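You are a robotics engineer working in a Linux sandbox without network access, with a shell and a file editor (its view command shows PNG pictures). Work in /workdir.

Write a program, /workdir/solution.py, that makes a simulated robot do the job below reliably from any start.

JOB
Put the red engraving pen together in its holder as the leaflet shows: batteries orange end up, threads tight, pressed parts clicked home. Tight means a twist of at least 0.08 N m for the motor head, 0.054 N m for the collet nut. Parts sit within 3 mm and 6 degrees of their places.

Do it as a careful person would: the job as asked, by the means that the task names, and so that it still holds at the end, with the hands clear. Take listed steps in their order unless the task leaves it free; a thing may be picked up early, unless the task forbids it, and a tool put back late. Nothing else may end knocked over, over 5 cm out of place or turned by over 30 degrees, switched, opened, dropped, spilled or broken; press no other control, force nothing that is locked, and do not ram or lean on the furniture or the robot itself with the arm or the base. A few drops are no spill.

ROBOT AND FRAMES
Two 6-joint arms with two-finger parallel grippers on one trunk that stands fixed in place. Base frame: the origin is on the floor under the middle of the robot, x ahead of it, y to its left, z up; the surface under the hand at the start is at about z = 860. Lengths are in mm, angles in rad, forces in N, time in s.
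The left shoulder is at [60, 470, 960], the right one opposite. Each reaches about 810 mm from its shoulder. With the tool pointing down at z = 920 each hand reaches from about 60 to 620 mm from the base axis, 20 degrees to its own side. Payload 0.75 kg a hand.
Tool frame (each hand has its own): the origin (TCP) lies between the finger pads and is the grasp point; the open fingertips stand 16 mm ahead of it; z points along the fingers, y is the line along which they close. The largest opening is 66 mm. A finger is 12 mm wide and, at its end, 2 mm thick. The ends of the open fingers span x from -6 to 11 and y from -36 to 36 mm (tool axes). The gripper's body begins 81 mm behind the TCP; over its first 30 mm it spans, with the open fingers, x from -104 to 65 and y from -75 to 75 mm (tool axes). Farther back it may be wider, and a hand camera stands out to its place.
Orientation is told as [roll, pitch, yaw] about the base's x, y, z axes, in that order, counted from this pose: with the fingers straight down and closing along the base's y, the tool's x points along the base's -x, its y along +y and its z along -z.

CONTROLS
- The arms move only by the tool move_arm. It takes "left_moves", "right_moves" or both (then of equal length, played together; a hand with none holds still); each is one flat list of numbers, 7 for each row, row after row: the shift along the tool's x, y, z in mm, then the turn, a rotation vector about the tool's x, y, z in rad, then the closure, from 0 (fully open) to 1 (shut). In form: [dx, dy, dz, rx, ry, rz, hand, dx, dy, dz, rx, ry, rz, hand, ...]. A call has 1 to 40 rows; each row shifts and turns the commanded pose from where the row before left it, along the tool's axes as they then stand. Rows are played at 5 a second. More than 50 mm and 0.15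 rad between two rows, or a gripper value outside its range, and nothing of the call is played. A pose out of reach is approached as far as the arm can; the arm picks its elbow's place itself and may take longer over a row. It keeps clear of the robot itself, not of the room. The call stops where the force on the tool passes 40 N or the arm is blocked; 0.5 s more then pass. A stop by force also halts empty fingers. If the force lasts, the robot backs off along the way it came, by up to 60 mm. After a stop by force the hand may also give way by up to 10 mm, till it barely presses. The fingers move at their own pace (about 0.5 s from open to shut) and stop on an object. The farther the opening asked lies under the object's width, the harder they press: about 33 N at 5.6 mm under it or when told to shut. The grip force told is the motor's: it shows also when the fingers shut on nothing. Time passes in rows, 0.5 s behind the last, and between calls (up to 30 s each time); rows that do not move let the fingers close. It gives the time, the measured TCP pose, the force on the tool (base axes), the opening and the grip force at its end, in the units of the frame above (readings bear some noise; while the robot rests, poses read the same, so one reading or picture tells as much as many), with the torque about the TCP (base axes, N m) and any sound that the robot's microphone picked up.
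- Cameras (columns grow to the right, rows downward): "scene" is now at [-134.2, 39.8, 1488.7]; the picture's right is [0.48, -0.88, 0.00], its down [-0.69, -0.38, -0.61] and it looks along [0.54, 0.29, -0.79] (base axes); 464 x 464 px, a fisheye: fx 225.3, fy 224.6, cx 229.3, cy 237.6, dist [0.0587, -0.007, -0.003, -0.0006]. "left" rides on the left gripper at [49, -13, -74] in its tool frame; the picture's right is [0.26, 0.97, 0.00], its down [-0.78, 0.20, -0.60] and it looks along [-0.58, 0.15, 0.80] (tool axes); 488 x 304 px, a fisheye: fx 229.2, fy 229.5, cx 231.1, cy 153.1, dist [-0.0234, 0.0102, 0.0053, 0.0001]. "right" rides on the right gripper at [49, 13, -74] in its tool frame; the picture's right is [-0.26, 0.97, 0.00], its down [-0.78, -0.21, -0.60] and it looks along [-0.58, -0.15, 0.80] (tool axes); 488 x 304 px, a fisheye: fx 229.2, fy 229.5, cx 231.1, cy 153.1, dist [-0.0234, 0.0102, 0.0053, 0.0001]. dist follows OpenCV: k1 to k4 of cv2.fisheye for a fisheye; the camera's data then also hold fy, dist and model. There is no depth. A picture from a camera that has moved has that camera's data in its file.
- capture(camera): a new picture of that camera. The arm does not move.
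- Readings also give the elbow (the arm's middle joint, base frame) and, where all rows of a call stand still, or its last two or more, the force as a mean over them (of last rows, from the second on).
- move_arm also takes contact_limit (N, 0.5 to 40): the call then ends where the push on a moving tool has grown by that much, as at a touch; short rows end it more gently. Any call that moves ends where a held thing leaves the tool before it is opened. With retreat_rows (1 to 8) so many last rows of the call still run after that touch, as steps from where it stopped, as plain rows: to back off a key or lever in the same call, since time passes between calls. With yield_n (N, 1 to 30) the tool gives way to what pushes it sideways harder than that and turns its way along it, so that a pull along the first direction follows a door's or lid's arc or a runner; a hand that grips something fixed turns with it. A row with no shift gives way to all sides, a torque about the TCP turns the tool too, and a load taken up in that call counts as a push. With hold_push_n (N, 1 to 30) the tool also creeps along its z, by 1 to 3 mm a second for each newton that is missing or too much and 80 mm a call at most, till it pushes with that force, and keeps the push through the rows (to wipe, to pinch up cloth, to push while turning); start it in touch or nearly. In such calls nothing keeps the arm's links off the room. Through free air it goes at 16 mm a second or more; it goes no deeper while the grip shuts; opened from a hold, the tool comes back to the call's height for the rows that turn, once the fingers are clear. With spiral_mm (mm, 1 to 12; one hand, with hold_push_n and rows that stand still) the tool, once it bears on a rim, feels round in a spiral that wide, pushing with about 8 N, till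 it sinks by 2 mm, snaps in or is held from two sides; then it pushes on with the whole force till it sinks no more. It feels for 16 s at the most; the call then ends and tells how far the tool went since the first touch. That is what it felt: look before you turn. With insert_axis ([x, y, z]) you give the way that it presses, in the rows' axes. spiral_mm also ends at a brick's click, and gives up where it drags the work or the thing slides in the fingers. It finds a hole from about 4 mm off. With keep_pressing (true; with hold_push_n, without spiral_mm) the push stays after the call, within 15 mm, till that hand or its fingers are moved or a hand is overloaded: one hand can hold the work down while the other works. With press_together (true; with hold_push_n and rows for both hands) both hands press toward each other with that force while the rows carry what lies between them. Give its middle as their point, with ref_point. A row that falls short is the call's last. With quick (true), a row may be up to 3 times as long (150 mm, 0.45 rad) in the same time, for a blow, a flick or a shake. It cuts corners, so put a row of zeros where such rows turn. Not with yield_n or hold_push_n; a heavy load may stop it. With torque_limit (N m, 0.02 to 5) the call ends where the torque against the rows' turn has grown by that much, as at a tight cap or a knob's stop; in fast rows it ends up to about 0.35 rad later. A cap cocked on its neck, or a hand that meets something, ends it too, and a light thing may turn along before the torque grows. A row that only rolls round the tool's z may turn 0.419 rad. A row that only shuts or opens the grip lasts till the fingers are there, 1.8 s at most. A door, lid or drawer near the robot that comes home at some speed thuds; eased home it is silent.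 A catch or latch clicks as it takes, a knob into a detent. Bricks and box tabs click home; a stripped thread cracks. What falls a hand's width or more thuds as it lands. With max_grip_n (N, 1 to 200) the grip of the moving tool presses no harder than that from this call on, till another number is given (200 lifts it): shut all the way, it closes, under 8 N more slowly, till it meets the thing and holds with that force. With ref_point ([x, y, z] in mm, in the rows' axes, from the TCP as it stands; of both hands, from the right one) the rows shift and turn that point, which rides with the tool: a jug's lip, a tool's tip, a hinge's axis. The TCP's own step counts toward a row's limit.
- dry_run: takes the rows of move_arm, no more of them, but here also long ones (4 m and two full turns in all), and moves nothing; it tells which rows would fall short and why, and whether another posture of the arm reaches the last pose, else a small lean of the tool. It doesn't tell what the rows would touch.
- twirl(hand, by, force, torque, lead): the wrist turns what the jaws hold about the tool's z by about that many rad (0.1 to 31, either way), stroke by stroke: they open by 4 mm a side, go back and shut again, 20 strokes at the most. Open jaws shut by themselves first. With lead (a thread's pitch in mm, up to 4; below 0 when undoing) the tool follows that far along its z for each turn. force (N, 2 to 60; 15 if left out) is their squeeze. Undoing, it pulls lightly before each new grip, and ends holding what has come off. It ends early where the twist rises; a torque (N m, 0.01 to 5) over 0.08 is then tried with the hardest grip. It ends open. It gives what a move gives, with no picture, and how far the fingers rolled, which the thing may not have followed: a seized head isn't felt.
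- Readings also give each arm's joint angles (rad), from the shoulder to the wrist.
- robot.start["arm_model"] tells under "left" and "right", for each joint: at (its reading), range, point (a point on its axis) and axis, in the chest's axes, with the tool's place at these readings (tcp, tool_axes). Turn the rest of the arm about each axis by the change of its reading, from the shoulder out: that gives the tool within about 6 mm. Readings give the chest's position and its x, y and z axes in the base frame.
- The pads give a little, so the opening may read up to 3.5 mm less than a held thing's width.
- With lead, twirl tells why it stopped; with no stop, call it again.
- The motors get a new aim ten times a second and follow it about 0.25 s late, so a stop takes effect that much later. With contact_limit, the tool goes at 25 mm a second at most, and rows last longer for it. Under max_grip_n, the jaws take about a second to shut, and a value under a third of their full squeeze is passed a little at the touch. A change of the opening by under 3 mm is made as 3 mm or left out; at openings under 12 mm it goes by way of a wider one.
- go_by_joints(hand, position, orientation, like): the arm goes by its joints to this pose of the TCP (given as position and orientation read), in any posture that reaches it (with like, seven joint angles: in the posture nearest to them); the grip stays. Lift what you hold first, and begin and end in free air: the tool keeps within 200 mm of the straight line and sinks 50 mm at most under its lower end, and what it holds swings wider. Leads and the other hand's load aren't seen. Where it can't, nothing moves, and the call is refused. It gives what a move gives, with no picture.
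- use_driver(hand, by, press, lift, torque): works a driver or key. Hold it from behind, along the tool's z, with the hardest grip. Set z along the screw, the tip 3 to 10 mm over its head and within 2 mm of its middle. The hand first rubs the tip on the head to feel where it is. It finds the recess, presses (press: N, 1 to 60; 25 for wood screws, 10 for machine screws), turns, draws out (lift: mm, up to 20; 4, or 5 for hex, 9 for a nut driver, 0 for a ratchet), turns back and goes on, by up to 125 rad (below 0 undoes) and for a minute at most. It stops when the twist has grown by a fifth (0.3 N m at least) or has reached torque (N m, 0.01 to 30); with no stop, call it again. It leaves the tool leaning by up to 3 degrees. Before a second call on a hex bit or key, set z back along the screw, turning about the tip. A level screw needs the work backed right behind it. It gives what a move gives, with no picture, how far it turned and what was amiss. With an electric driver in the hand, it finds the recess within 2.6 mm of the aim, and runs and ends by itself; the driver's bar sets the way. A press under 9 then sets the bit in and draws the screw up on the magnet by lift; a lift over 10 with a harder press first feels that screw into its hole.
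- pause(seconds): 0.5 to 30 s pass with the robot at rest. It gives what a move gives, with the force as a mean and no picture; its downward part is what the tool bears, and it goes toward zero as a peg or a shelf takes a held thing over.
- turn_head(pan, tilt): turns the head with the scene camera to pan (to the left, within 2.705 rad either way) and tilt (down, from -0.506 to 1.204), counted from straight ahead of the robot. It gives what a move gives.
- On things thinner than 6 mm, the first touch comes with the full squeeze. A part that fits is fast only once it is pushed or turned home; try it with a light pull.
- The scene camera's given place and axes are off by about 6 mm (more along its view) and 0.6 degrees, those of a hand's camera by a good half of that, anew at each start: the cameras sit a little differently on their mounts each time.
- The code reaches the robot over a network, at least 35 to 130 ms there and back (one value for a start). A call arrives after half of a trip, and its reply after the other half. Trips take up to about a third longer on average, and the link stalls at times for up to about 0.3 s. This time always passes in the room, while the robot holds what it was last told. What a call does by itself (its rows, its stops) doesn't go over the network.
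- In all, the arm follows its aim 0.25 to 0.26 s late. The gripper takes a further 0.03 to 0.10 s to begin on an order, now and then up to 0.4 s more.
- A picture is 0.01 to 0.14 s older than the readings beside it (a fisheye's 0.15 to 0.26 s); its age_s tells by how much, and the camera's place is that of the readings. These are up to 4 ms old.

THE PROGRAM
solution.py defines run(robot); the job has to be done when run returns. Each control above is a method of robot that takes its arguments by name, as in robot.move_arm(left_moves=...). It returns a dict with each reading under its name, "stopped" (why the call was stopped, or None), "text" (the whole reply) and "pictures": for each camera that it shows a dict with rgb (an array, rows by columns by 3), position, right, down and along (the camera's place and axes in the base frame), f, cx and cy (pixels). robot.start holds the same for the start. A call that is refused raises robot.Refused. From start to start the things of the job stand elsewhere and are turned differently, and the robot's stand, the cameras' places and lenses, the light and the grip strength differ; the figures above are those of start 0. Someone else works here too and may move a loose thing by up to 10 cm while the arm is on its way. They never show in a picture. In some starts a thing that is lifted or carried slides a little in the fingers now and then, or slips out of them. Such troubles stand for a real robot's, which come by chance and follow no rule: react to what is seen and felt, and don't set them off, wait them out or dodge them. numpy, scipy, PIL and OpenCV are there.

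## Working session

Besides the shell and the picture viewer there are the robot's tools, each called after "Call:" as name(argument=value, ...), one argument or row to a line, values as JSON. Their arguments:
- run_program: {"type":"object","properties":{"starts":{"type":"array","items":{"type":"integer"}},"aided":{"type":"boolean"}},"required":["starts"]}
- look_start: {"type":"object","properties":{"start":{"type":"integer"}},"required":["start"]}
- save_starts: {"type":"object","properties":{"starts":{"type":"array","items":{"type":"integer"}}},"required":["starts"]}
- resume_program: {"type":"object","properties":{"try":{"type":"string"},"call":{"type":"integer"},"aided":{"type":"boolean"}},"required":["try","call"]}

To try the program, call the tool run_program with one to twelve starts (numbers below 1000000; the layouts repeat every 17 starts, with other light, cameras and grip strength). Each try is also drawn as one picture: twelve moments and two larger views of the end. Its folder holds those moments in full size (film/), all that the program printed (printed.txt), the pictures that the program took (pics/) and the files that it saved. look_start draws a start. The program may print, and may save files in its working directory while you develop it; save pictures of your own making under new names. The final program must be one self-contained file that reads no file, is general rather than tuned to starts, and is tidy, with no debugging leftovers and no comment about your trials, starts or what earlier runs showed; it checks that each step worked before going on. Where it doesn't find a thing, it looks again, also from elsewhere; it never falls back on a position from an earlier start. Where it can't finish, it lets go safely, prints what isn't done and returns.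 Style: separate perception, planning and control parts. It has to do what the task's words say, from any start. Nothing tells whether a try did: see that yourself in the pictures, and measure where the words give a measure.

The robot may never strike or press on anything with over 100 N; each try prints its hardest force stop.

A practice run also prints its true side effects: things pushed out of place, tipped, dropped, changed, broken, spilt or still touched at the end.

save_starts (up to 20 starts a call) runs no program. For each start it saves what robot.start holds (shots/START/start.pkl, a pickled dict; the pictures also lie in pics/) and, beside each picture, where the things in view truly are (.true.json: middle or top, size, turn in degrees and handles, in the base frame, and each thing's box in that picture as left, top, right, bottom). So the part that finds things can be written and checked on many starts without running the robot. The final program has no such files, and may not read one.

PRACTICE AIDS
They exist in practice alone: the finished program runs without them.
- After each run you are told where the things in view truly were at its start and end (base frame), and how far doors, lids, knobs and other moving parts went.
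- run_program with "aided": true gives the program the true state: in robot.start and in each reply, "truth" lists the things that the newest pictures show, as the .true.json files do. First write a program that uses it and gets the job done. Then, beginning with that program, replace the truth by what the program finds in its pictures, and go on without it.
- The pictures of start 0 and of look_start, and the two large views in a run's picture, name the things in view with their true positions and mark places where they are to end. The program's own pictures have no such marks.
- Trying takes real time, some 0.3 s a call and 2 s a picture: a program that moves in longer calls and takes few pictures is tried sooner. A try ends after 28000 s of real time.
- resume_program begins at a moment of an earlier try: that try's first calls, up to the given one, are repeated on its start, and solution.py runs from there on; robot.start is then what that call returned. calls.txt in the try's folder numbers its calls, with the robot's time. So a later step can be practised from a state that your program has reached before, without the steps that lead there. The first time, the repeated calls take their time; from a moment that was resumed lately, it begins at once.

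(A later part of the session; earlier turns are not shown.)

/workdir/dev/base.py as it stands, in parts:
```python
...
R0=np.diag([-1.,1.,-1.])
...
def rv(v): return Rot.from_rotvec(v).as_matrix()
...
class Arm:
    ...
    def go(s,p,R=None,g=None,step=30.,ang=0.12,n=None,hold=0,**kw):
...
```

Call:
run_program(
  starts=[0],
)

```text
start 0: the program ran to its end; ended at 18 s after 21 calls; force stops 0; side effects: none; picture: runs/002_start0/film.png
truly, at the start (base frame, mm): battery barrel middle [383.0, 134.0, 917.0], turned -90.0 degrees; battery middle [383.0, 189.0, 891.0], turned -90.0 degrees; battery middle [328.0, 189.0, 891.0], turned -90.0 degrees; rubber grip sleeve middle [441.0, -130.0, 874.0], turned 178.0 degrees; motor head middle [380.0, -52.0, 902.0], turned -90.0 degrees; nose ring middle [275.0, 95.0, 873.0], turned -90.0 degrees; yellow-banded burr middle [295.0, -52.0, 893.0], turned -90.0 degrees; collet nut middle [271.0, 152.0, 877.0], turned -90.0 degrees; clear guard cap middle [248.0, -95.0, 879.0], turned -172.0 degrees; pen parts board middle [335.0, 40.0, 872.0], turned -90.0 degrees; assembly holder middle [355.0, 40.0, 890.0], turned -90.0 degrees; polishing cloth middle [335.0, 346.0, 861.0], its own corners [[236.0, 453.0, 861.0], [225.0, 259.0, 861.0], [422.0, 246.0, 862.0], [433.0, 440.0, 862.0]], 100% lying open; engraving pen leaflet middle [320.0, -372.0, 993.0], turned -91.0 degrees; leaf stencil middle [530.0, 135.0, 860.0], turned -92.0 degrees; silver polish tin lid middle [505.0, 350.0, 879.0], turned -90.0 degrees; silver polish tin middle [505.0, 350.0, 870.0], turned -90.0 degrees
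truly, at the end (base frame, mm): battery barrel middle [383.0, 134.0, 917.0], turned -90.0 degrees; battery middle [383.0, 189.0, 891.0], turned -90.0 degrees; battery middle [328.0, 189.0, 891.0], turned -90.0 degrees; rubber grip sleeve middle [441.0, -130.0, 874.0], turned 178.0 degrees; motor head middle [380.0, -52.0, 902.0], turned -90.0 degrees; nose ring middle [275.0, 95.0, 873.0], turned -90.0 degrees; yellow-banded burr middle [295.0, -52.0, 893.0], turned -90.0 degrees; collet nut middle [271.0, 152.0, 877.0], turned -90.0 degrees; clear guard cap middle [248.0, -95.0, 879.0], turned -172.0 degrees; engraving pen leaflet middle [323.0, -374.0, 993.0], turned -91.0 degrees; pen parts board middle [335.0, 40.0, 872.0], turned -90.0 degrees; assembly holder middle [355.0, 40.0, 890.0], turned -90.0 degrees; polishing cloth middle [335.0, 346.0, 861.0], its own corners [[236.0, 453.0, 861.0], [225.0, 259.0, 861.0], [422.0, 246.0, 862.0], [433.0, 440.0, 862.0]], 100% lying open; leaf stencil middle [530.0, 135.0, 860.0], turned -92.0 degrees; silver polish tin lid middle [505.0, 350.0, 879.0], turned -90.0 degrees; silver polish tin middle [505.0, 350.0, 870.0], turned -90.0 degrees
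 cmd [ 200. -150. 1130.] err [ 0.5  2.  -1.2] rot [-0.4  -0.    0.12] F [3.2 6.6 3.7] w 66.0 None
clock: 1.2
left_position: [301.4, 184.6, 1085.6]
left_orientation: [0.01, 0.01, -0.002]
left_contact_force: [-0.1, 0.2, -0.4]
left_torque: [0.01, -0.05, -0.01]
left_grip_width: 66.0
left_grip_force: 0.0
left_joint angles: [0.867, 0.063, 0.0, 1.408, 0.002, 1.684, 0.866]
left_elbow: [111.2, 410.1, 1256.0]
right_position: [200.5, -148.0, 1128.8]
right_orientation: [-0.019, 0.005, 0.005]
right_contact_force: [3.2, 6.6, 3.7]
right_torque: [-0.09, 0.11, 0.03]
right_grip_width: 66.0
right_grip_force: 0.1
right_joint angles: [1.161, 0.012, 0.0, 1.325, -0.002, 1.824, 1.155]
right_elbow: [85.0, -412.0, 1258.8]
right joints allow a turn about the tool's z of: [1.745, -4.189]
chest position: [0.1, 0.1, 960.0]
chest axes: [[1.0, 0.0, 0.0], [0.0, 1.0, 0.0], [0.0, 0.0, 1.0]]
head pan, tilt: [0.499, 0.913]
dict_keys(['stopped', 'text', 'clock', 'left_position', 'left_orientation', 'left_contact_force', 'left_torque', 'left_grip_width', 'left_grip_force', 'left_joint angles', 'left_elbow', 'right_position', 'right_orientation', 'right_contact_force', 'right_torque', 'right_grip_width', 'right_grip_force', 'right_joint angles', 'right_elbow', "right joints allow a turn about the tool's z of", 'chest position', 'chest axes', 'head pan, tilt', 'pictures']) dict_keys([])
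right t=3.0 cmd [ 352.2 -242.  1130.8] err [-3.  -2.1  1. ] rot [ 0.09  0.32 -0.32] F [-1.9 -2.  -2. ] w 66.0 None
right t=4.7 cmd [ 352.2 -372.  1130.8] err [ 0.7 -0.5 -2.2] rot [ 0.42  0.4  -0.04] F [4.6 2.4 4.1] w 66.0 None
right t=6.4 cmd [ 352.2 -502.  1130.8] err [-1.8 -1.8 -1.7] rot [ 0.91  0.11 -0.21] F [-1.5 -1.1 -2.1] w 66.0 None
right t=7.9 cmd [ 293.2 -502.  1049.8] err [ 0.1 -1.1 -1.7] rot [1.02 0.38 0.05] F [ 5.5 -1.2  2.5] w 66.0 None
right t=9.6 cmd [ 293.2 -372.  1049.8] err [-3.1 -1.7 -2. ] rot [0.62 0.33 0.1 ] F [-2.8  0.3 -2.1] w 66.0 None
right t=11.2 cmd [ 293.2 -242.  1049.8] err [-2.2 -3.9 -1. ] rot [0.25 0.18 0.04] F [-3.1 -3.3 -0.7] w 66.0 None
right t=12.5 cmd [ 246. -242.  985.] err [ 0.2  0.6 -0.5] rot [-0.04  0.17 -0.06] F [2.6 5.3 1.7] w 66.0 None
right t=14.2 cmd [ 246. -372.  985.] err [0.1 2.  2.4] rot [ 0.61 -0.32  0.08] F [3.7 3.1 0.1] w 66.0 None
right t=15.9 cmd [ 246. -502.  985.] err [ 0.6  2.4 -0.2] rot [ 0.77 -0.51 -0.02] F [-1.2 -0.2  0.5] w 66.0 None
taken
right t=18.0 cmd [ 217.7 -372.  1141.9] err [-2.9 -2.2 -1.7] rot [ 0.73 -0.11  0.05] F [-1.1 -1.3 -3.9] w 66.0 None
```

```bash
cd /workdir; ls runs/002_start0 runs/002_start0/*; cat runs/002_start0/calls.txt | head; cat > tools/rect.py <<'E'
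import cv2,numpy as np,json,glob,sys
def proj(P,c):
    d=P-np.array(c['position']); x=d@np.array(c['right']); y=d@np.array(c['down']); z=d@np.array(c['along'])
    r=np.hypot(x,y); th=np.arctan2(r,z); k=c['dist']; td=th*(1+k[0]*th**2+k[1]*th**4+k[2]*th**6+k[3]*th**8)
    return c['cx']+c['f']*td*x/r, c['cy']+c['fy']*td*y/r
n=np.array([-0.81,0,0.59]); up=np.array([0.59,0,0.81]); c0=np.array([320,-372,993.])
U,V=np.meshgrid(np.arange(-230,230,0.3),np.arange(190,-190,-0.3))
P=c0+U[...,None]*np.array([0,-1,0.])+V[...,None]*up
for i,f in enumerate(sorted(glob.glob('runs/002_start0/pics/*right.png'))):
    im=cv2.imread(f); c=json.load(open(f[:-4]+'.json'))
    u,v=proj(P,c)
    cv2.imwrite(f'tmp/leaf{i}.png',cv2.remap(im,u.astype('f4'),v.astype('f4'),cv2.INTER_CUBIC))
    print(i,f)
E
python3 tools/rect.py
```

```text
runs/002_start0/calls.txt
runs/002_start0/film.png
runs/002_start0/printed.txt
runs/002_start0/solution.py

runs/002_start0:
calls.txt
film
film.png
pics
printed.txt
solution.py

runs/002_start0/film:
00_0s.png
01_0s.png
02_6s.png
03_6s.png
04_6s.png
05_13s.png
06_13s.png
07_18s.png
08_18s.png
09_18s.png
10_18s.png
11_18s.png

runs/002_start0/pics:
000_left.json
000_left.png
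000_right.json
000_right.png
000_scene.json
000_scene.png
003_right.json
003_right.png
005_right.json
005_right.png
008_right.json
008_right.png
010_right.json
010_right.png
012_right.json
012_right.png
014_right.json
014_right.png
017_right.json
017_right.png
019_right.json
019_right.png
021_right.json
021_right.png
024_right.json
024_right.png
1 1.2 s move_arm
2 3.0 s move_arm
3 3.1 s capture
4 4.7 s move_arm
5 4.8 s capture
6 6.4 s move_arm
7 6.5 s capture
8 7.9 s move_arm
9 7.9 s capture
10 9.6 s move_arm
0 runs/002_start0/pics/000_right.png
1 runs/002_start0/pics/003_right.png
2 runs/002_start0/pics/005_right.png
3 runs/002_start0/pics/008_right.png
4 runs/002_start0/pics/010_right.png
5 runs/002_start0/pics/012_right.png
6 runs/002_start0/pics/014_right.png
7 runs/002_start0/pics/017_right.png
8 runs/002_start0/pics/019_right.png
9 runs/002_start0/pics/021_right.png
10 runs/002_start0/pics/024_right.png
```

View /workdir/runs/002_start0/film.png

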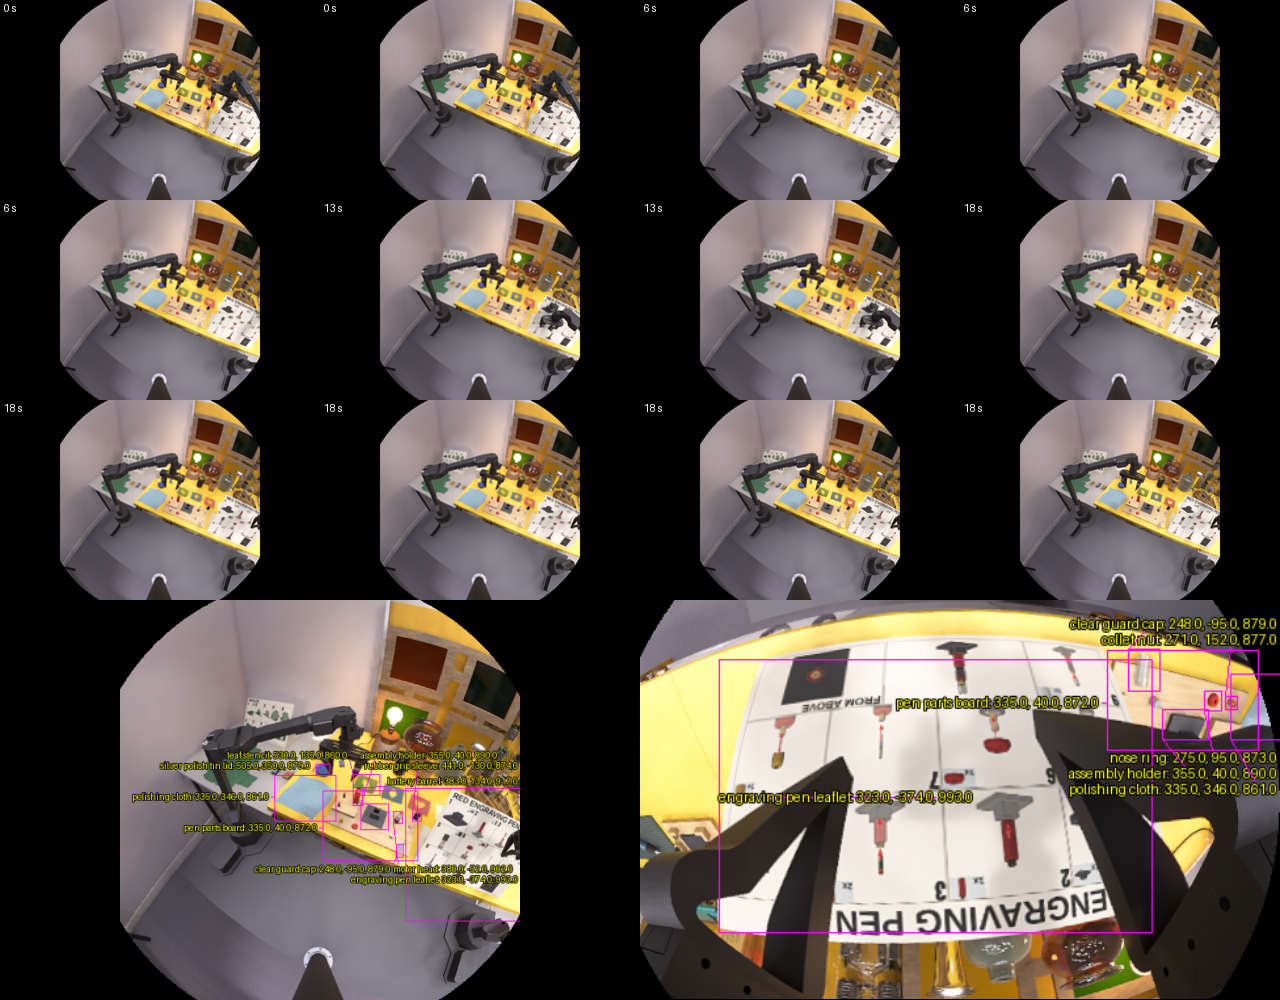

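```bash
cd /workdir; python3 -c "
import cv2,numpy as np,glob
fs=sorted(glob.glob('runs/002_start0/pics/*right.png'))[1:10]
ims=[cv2.resize(cv2.imread(f)[::-1,::-1],None,fx=1.35,fy=1.35,interpolation=cv2.INTER_CUBIC) for f in fs]
cv2.imwrite('tmp/a.png',np.vstack([np.hstack(ims[i*3:i*3+3]) for i in range(3)]))
"
```

```text
(no output)
```

View /workdir/tmp/a.png

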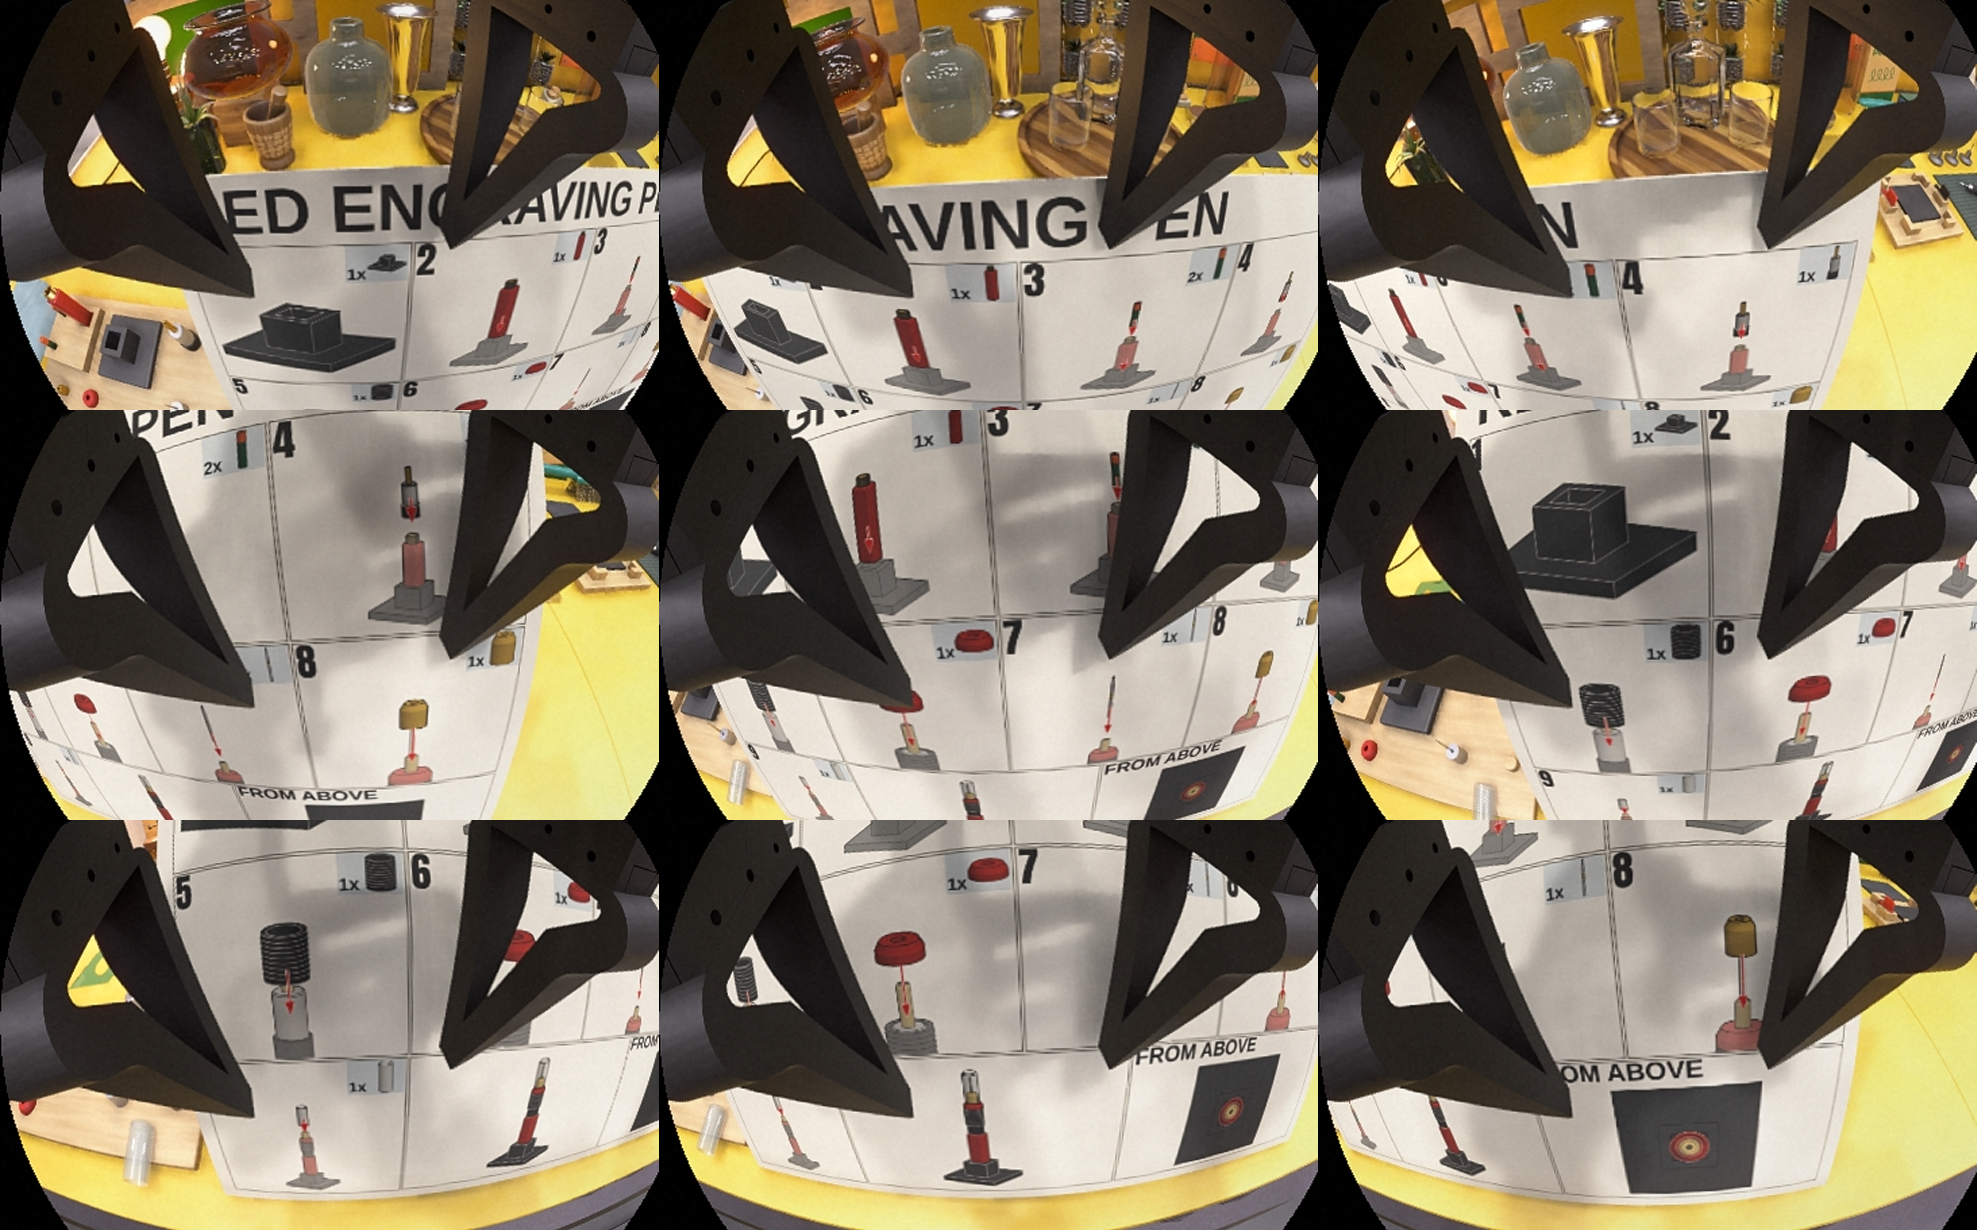

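```bash
cd /workdir; python3 -c "
import cv2,numpy as np,glob
fs=sorted(glob.glob('runs/002_start0/pics/*right.png'))[1:10]
ims=[cv2.imread(f)[::-1,::-1] for f in fs]
def crop(i,cx,cy,w=30,h=55):
    x=int((cx-(i%3)*659)/1.35); y=int((cy-(i//3)*410)/1.35)
    im=cv2.copyMakeBorder(ims[i],80,80,80,80,0)
    return cv2.resize(im[y+80-h:y+80+h,x+80-w:x+80+w],None,fx=6,fy=6,interpolation=cv2.INTER_CUBIC)
L=[crop(4,868,540),crop(2,1735,345),crop(3,410,525),crop(6,290,990),crop(7,903,990),crop(4,1110,720),crop(8,1740,980),crop(6,308,1145),crop(7,975,1125),crop(8,1688,1140)]
cv2.imwrite('tmp/a.png',np.vstack([np.hstack(L[:5]),np.hstack(L[5:])]))
"
```

```text
(no output)
```

View /workdir/tmp/a.png

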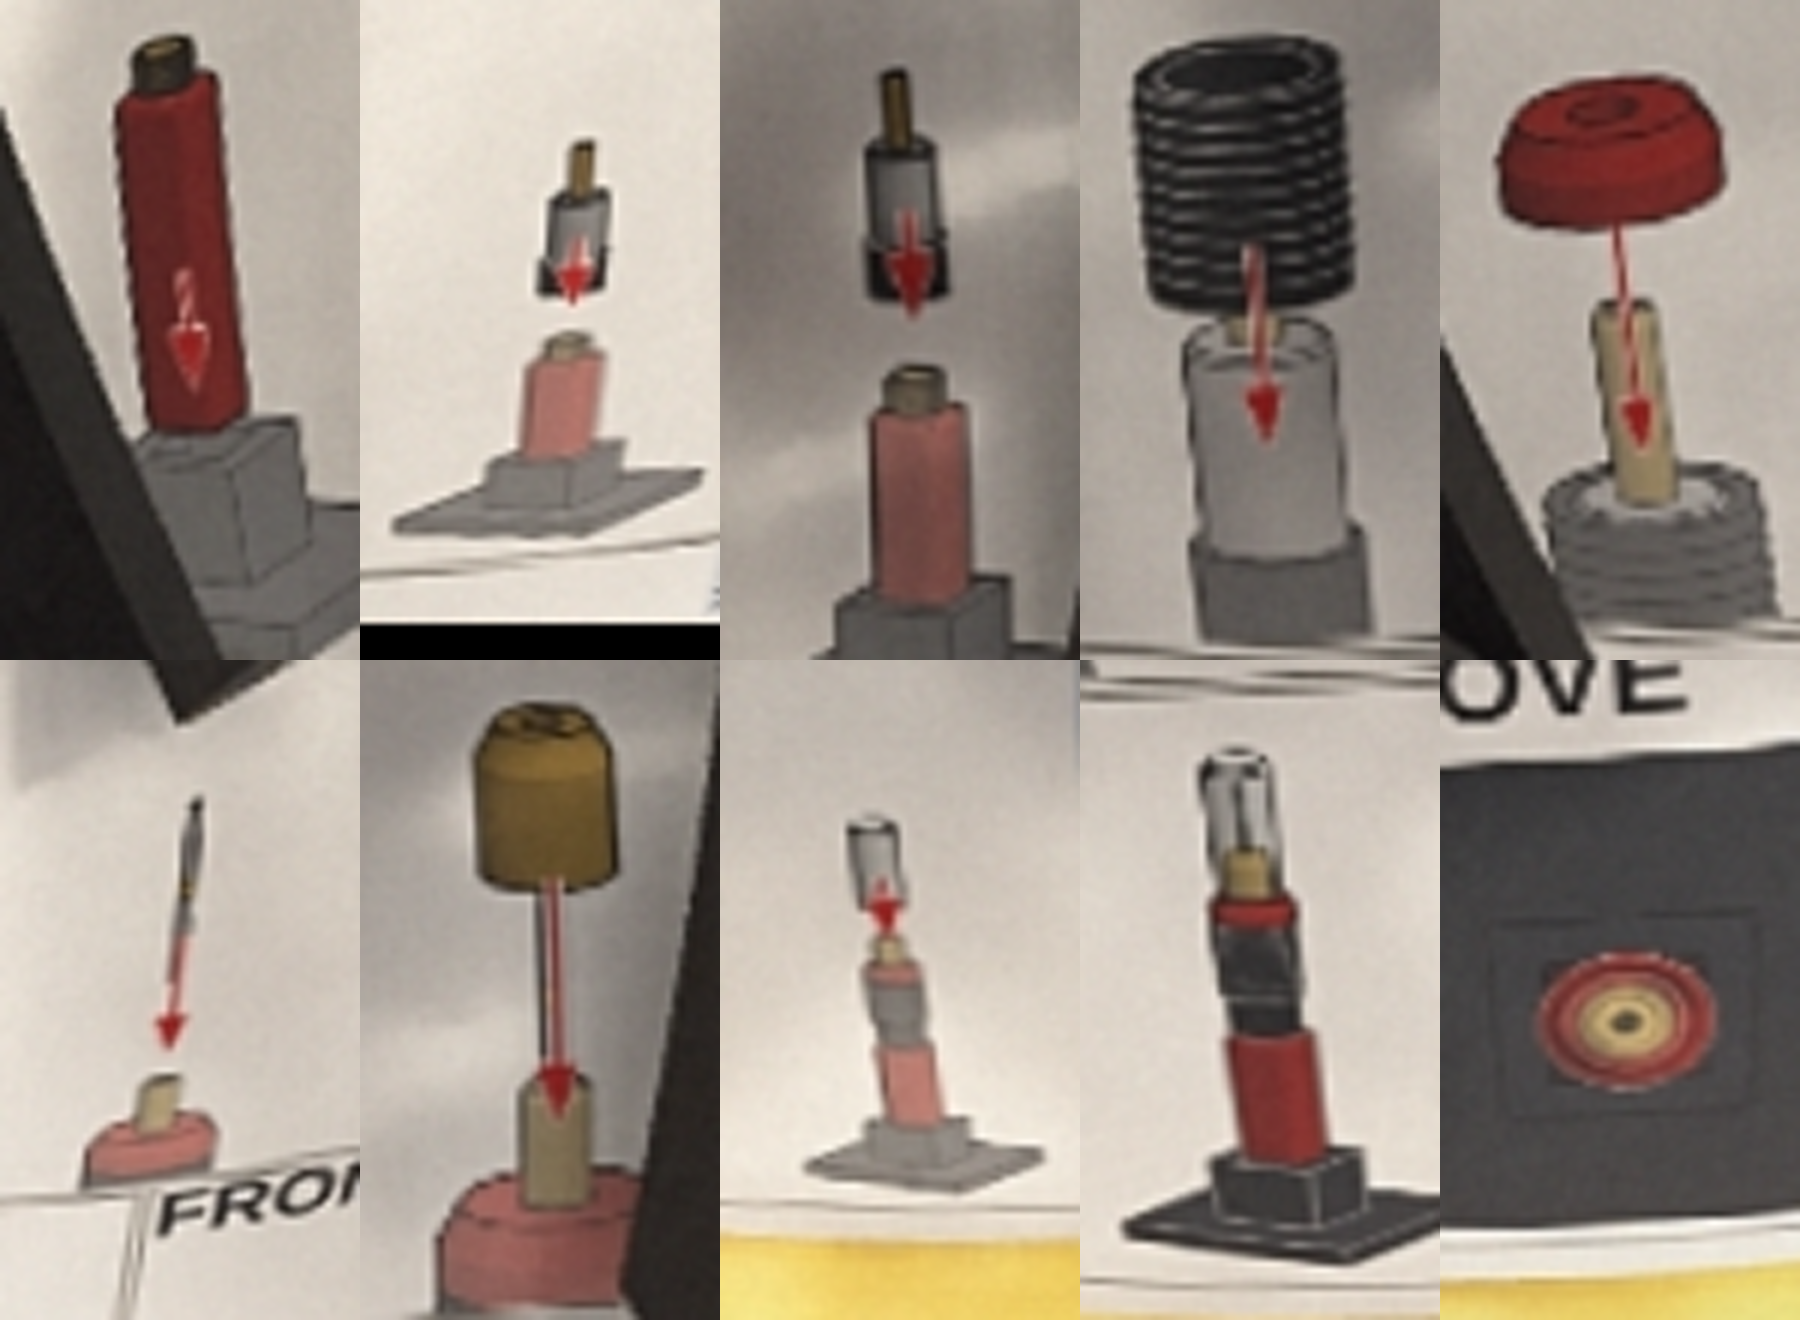

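```bash
cd /workdir; cat > dev/e2.py <<'E'
def ori(yaw,pitch=0.): return rv([0,0,np.radians(yaw)])@rv([0,-np.radians(pitch),0])@R0
def run(robot):
    L=Arm(robot,'left'); Rr=Arm(robot,'right')
    Rr.go([200,-220,1150])
    cap=lambda a: robot.capture(camera=a.side)
    # top views
    for p,yaw in [([340,130,1020],0),([400,170,1010],0),([380,40,1000],0),([380,40,960],0),([310,120,930],0),([330,-50,970],0),([400,-50,975],0),([400,-110,930],0),([290,-90,930],0)]:
        a=L
        if p[2]<a.cp[2]: a.go([p[0],p[1],a.cp[2]],ori(yaw))
        else: a.go([a.cp[0],a.cp[1],p[2]],ori(yaw))
        a.go(p,ori(yaw)); cap(a)
        if p[2]<990: a.go([p[0],p[1],1000])
    L.go([250,0,1020],ori(0,20))
    L.go([230,0,1000],ori(0,45))
    for p in [[230,-90,935],[250,-52,950],[240,40,930],[240,95,915],[240,152,915],[290,189,945],[335,134,985]]:
        L.go(p,ori(0,45)); cap(L)
    L.go([300,134,1050],ori(0,0))
    # small steps
    base=np.array([355,40,1050.])
    L.go(base,ori(0,0))
    for ax in range(3):
        p=base.copy()
        for s in [1]*8+[-1]*12+[1]*4:
            p[ax]+=s*0.7; L.go(p)
E
cat dev/base.py dev/e2.py > solution.py
```

```text
(no output)
```

Call:
run_program(
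  starts=[0],
)

```text
start 0: the program ran to its end; ended at 102 s after 124 calls; force stops 0; side effects: none; picture: runs/003_start0/film.png
truly, at the start (base frame, mm): battery barrel middle [383.0, 134.0, 917.0], turned -90.0 degrees; battery middle [383.0, 189.0, 891.0], turned -90.0 degrees; battery middle [328.0, 189.0, 891.0], turned -90.0 degrees; rubber grip sleeve middle [441.0, -130.0, 874.0], turned 178.0 degrees; motor head middle [380.0, -52.0, 902.0], turned -90.0 degrees; nose ring middle [275.0, 95.0, 873.0], turned -90.0 degrees; yellow-banded burr middle [295.0, -52.0, 893.0], turned -90.0 degrees; collet nut middle [271.0, 152.0, 877.0], turned -90.0 degrees; clear guard cap middle [248.0, -95.0, 879.0], turned -172.0 degrees; pen parts board middle [335.0, 40.0, 872.0], turned -90.0 degrees; assembly holder middle [355.0, 40.0, 890.0], turned -90.0 degrees; polishing cloth middle [335.0, 346.0, 861.0], its own corners [[236.0, 453.0, 861.0], [225.0, 259.0, 861.0], [422.0, 246.0, 862.0], [433.0, 440.0, 862.0]], 100% lying open; engraving pen leaflet middle [320.0, -372.0, 993.0], turned -91.0 degrees; leaf stencil middle [530.0, 135.0, 860.0], turned -92.0 degrees; silver polish tin lid middle [505.0, 350.0, 879.0], turned -90.0 degrees; silver polish tin middle [505.0, 350.0, 870.0], turned -90.0 degrees
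truly, at the end (base frame, mm): battery barrel middle [383.0, 134.0, 917.0], turned -90.0 degrees; battery middle [383.0, 189.0, 891.0], turned -90.0 degrees; battery middle [328.0, 189.0, 891.0], turned -90.0 degrees; rubber grip sleeve middle [441.0, -130.0, 874.0], turned 178.0 degrees; motor head middle [380.0, -52.0, 902.0], turned -90.0 degrees; nose ring middle [275.0, 95.0, 873.0], turned -90.0 degrees; collet nut middle [271.0, 152.0, 877.0], turned -90.0 degrees; clear guard cap middle [248.0, -95.0, 879.0], turned -172.0 degrees; pen parts board middle [335.0, 40.0, 872.0], turned -90.0 degrees; assembly holder middle [355.0, 40.0, 890.0], turned -90.0 degrees; engraving pen leaflet middle [320.0, -372.0, 993.0], turned -91.0 degrees; polishing cloth middle [335.0, 346.0, 861.0], its own corners [[236.0, 453.0, 861.0], [225.0, 259.0, 861.0], [422.0, 246.0, 862.0], [433.0, 440.0, 862.0]], 100% lying open; leaf stencil middle [530.0, 135.0, 860.0], turned -92.0 degrees; diamond stencil middle [535.0, 0.0, 860.0], turned -88.0 degrees; top left drawer unit drawer middle [453.0, 135.0, 744.0], slid to 0.0 (shut 0.0, open 475.0); silver polish tin lid middle [505.0, 350.0, 879.0], turned -90.0 degrees
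truly, parts that move: top left drawer unit drawer slides from 0 (shut) to 475 (open) mm: 0 at the start, 0 to 0 on the way, 0 at the end
   0.4 -1.5] w 66.0 None
left t=85.5 cmd [ 355.    40.  1052.8] err [-76.1  90.6  -5.8] rot [ 0.17 -0.17  0.  ] F [-1.3  0.7 -1.8] w 66.0 None
left t=86.3 cmd [ 355.    40.  1053.5] err [-76.1  90.6  -6.4] rot [ 0.17 -0.17  0.  ] F [-0.4 -0.4 -1.5] w 66.0 None
left t=87.2 cmd [ 355.    40.  1054.2] err [-76.6  91.   -6.3] rot [ 0.29 -0.23  0.  ] F [-1.8  3.5 -3.8] w 66.0 None
left t=88.0 cmd [ 355.    40.  1054.9] err [-76.7  91.1  -6.8] rot [ 0.29 -0.11  0.  ] F [-2.1  2.3 -3.2] w 66.0 None
left t=88.8 cmd [ 355.    40.  1055.6] err [-77.   91.3  -6.8] rot [ 0.4  -0.11  0.  ] F [-2.1  3.2 -3.5] w 66.0 None
left t=89.6 cmd [ 355.    40.  1054.9] err [-77.   91.3  -5.9] rot [ 0.4  -0.11  0.  ] F [-1.5  2.9 -3. ] w 66.0 None
left t=90.4 cmd [ 355.    40.  1054.2] err [-77.   91.2  -5.1] rot [ 0.29 -0.11  0.  ] F [-1.5  2.3 -1.7] w 66.0 None
left t=91.2 cmd [ 355.    40.  1053.5] err [-76.9  91.1  -4.3] rot [ 0.29 -0.11  0.  ] F [-1.2  2.3 -0.2] w 66.0 None
left t=92.0 cmd [ 355.    40.  1052.8] err [-76.3  90.7  -3.3] rot [ 0.17 -0.23  0.  ] F [-0.1 -0.1 -0.6] w 66.0 None
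left t=92.8 cmd [ 355.    40.  1052.1] err [-76.   90.3  -2.6] rot [ 0.11 -0.29  0.  ] F [-0.5  0.8  0.5] w 66.0 None
left t=93.6 cmd [ 355.    40.  1051.4] err [-76.   89.9  -2.1] rot [-0.11 -0.4  -0.  ] F [ 0.4 -2.   1.5] w 66.0 None
left t=94.4 cmd [ 355.    40.  1050.7] err [-76.   89.9  -1.5] rot [-0.11 -0.4  -0.  ] F [ 2.1 -2.8  3.2] w 66.0 None
left t=95.2 cmd [ 355.   40. 1050.] err [-75.8  89.7  -1.8] rot [-0.11 -0.4  -0.  ] F [ 2.4 -3.1  2.2] w 66.0 None
left t=96.0 cmd [ 355.    40.  1049.3] err [-75.7  89.9  -2.3] rot [-0.11 -0.4  -0.  ] F [ 1.3 -3.   3.2] w 66.0 None
left t=96.8 cmd [ 355.    40.  1048.6] err [-75.7  89.9  -1.7] rot [-0.11 -0.4  -0.  ] F [ 3.  -3.   2.6] w 66.0 None
left t=97.6 cmd [ 355.    40.  1047.9] err [-75.9  89.9  -2.1] rot [-0.11 -0.4  -0.  ] F [ 2.3 -3.6  2.2] w 66.0 None
left t=98.4 cmd [ 355.    40.  1047.2] err [-75.9  90.   -1.9] rot [-0.   -0.4  -0.11] F [ 0.9 -3.6  3. ] w 66.0 None
left t=99.2 cmd [ 355.    40.  1047.9] err [-75.8  89.9  -2.9] rot [-0.   -0.4  -0.11] F [ 1.8 -4.   2.9] w 66.0 None
left t=100.0 cmd [ 355.    40.  1048.6] err [-75.8  89.9  -3.6] rot [-0.   -0.4  -0.11] F [-1.1  1.7 -1.5] w 66.0 None
left t=100.8 cmd [ 355.    40.  1049.3] err [-75.8  90.   -4.3] rot [-0.   -0.4  -0.11] F [ 1.5 -1.4  0.8] w 66.0 None
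left t=101.6 cmd [ 355.   40. 1050.] err [-76.1  90.4  -5. ] rot [ 0.11 -0.29 -0.11] F [-2.5  2.7 -1.6] w 66.0 None
```

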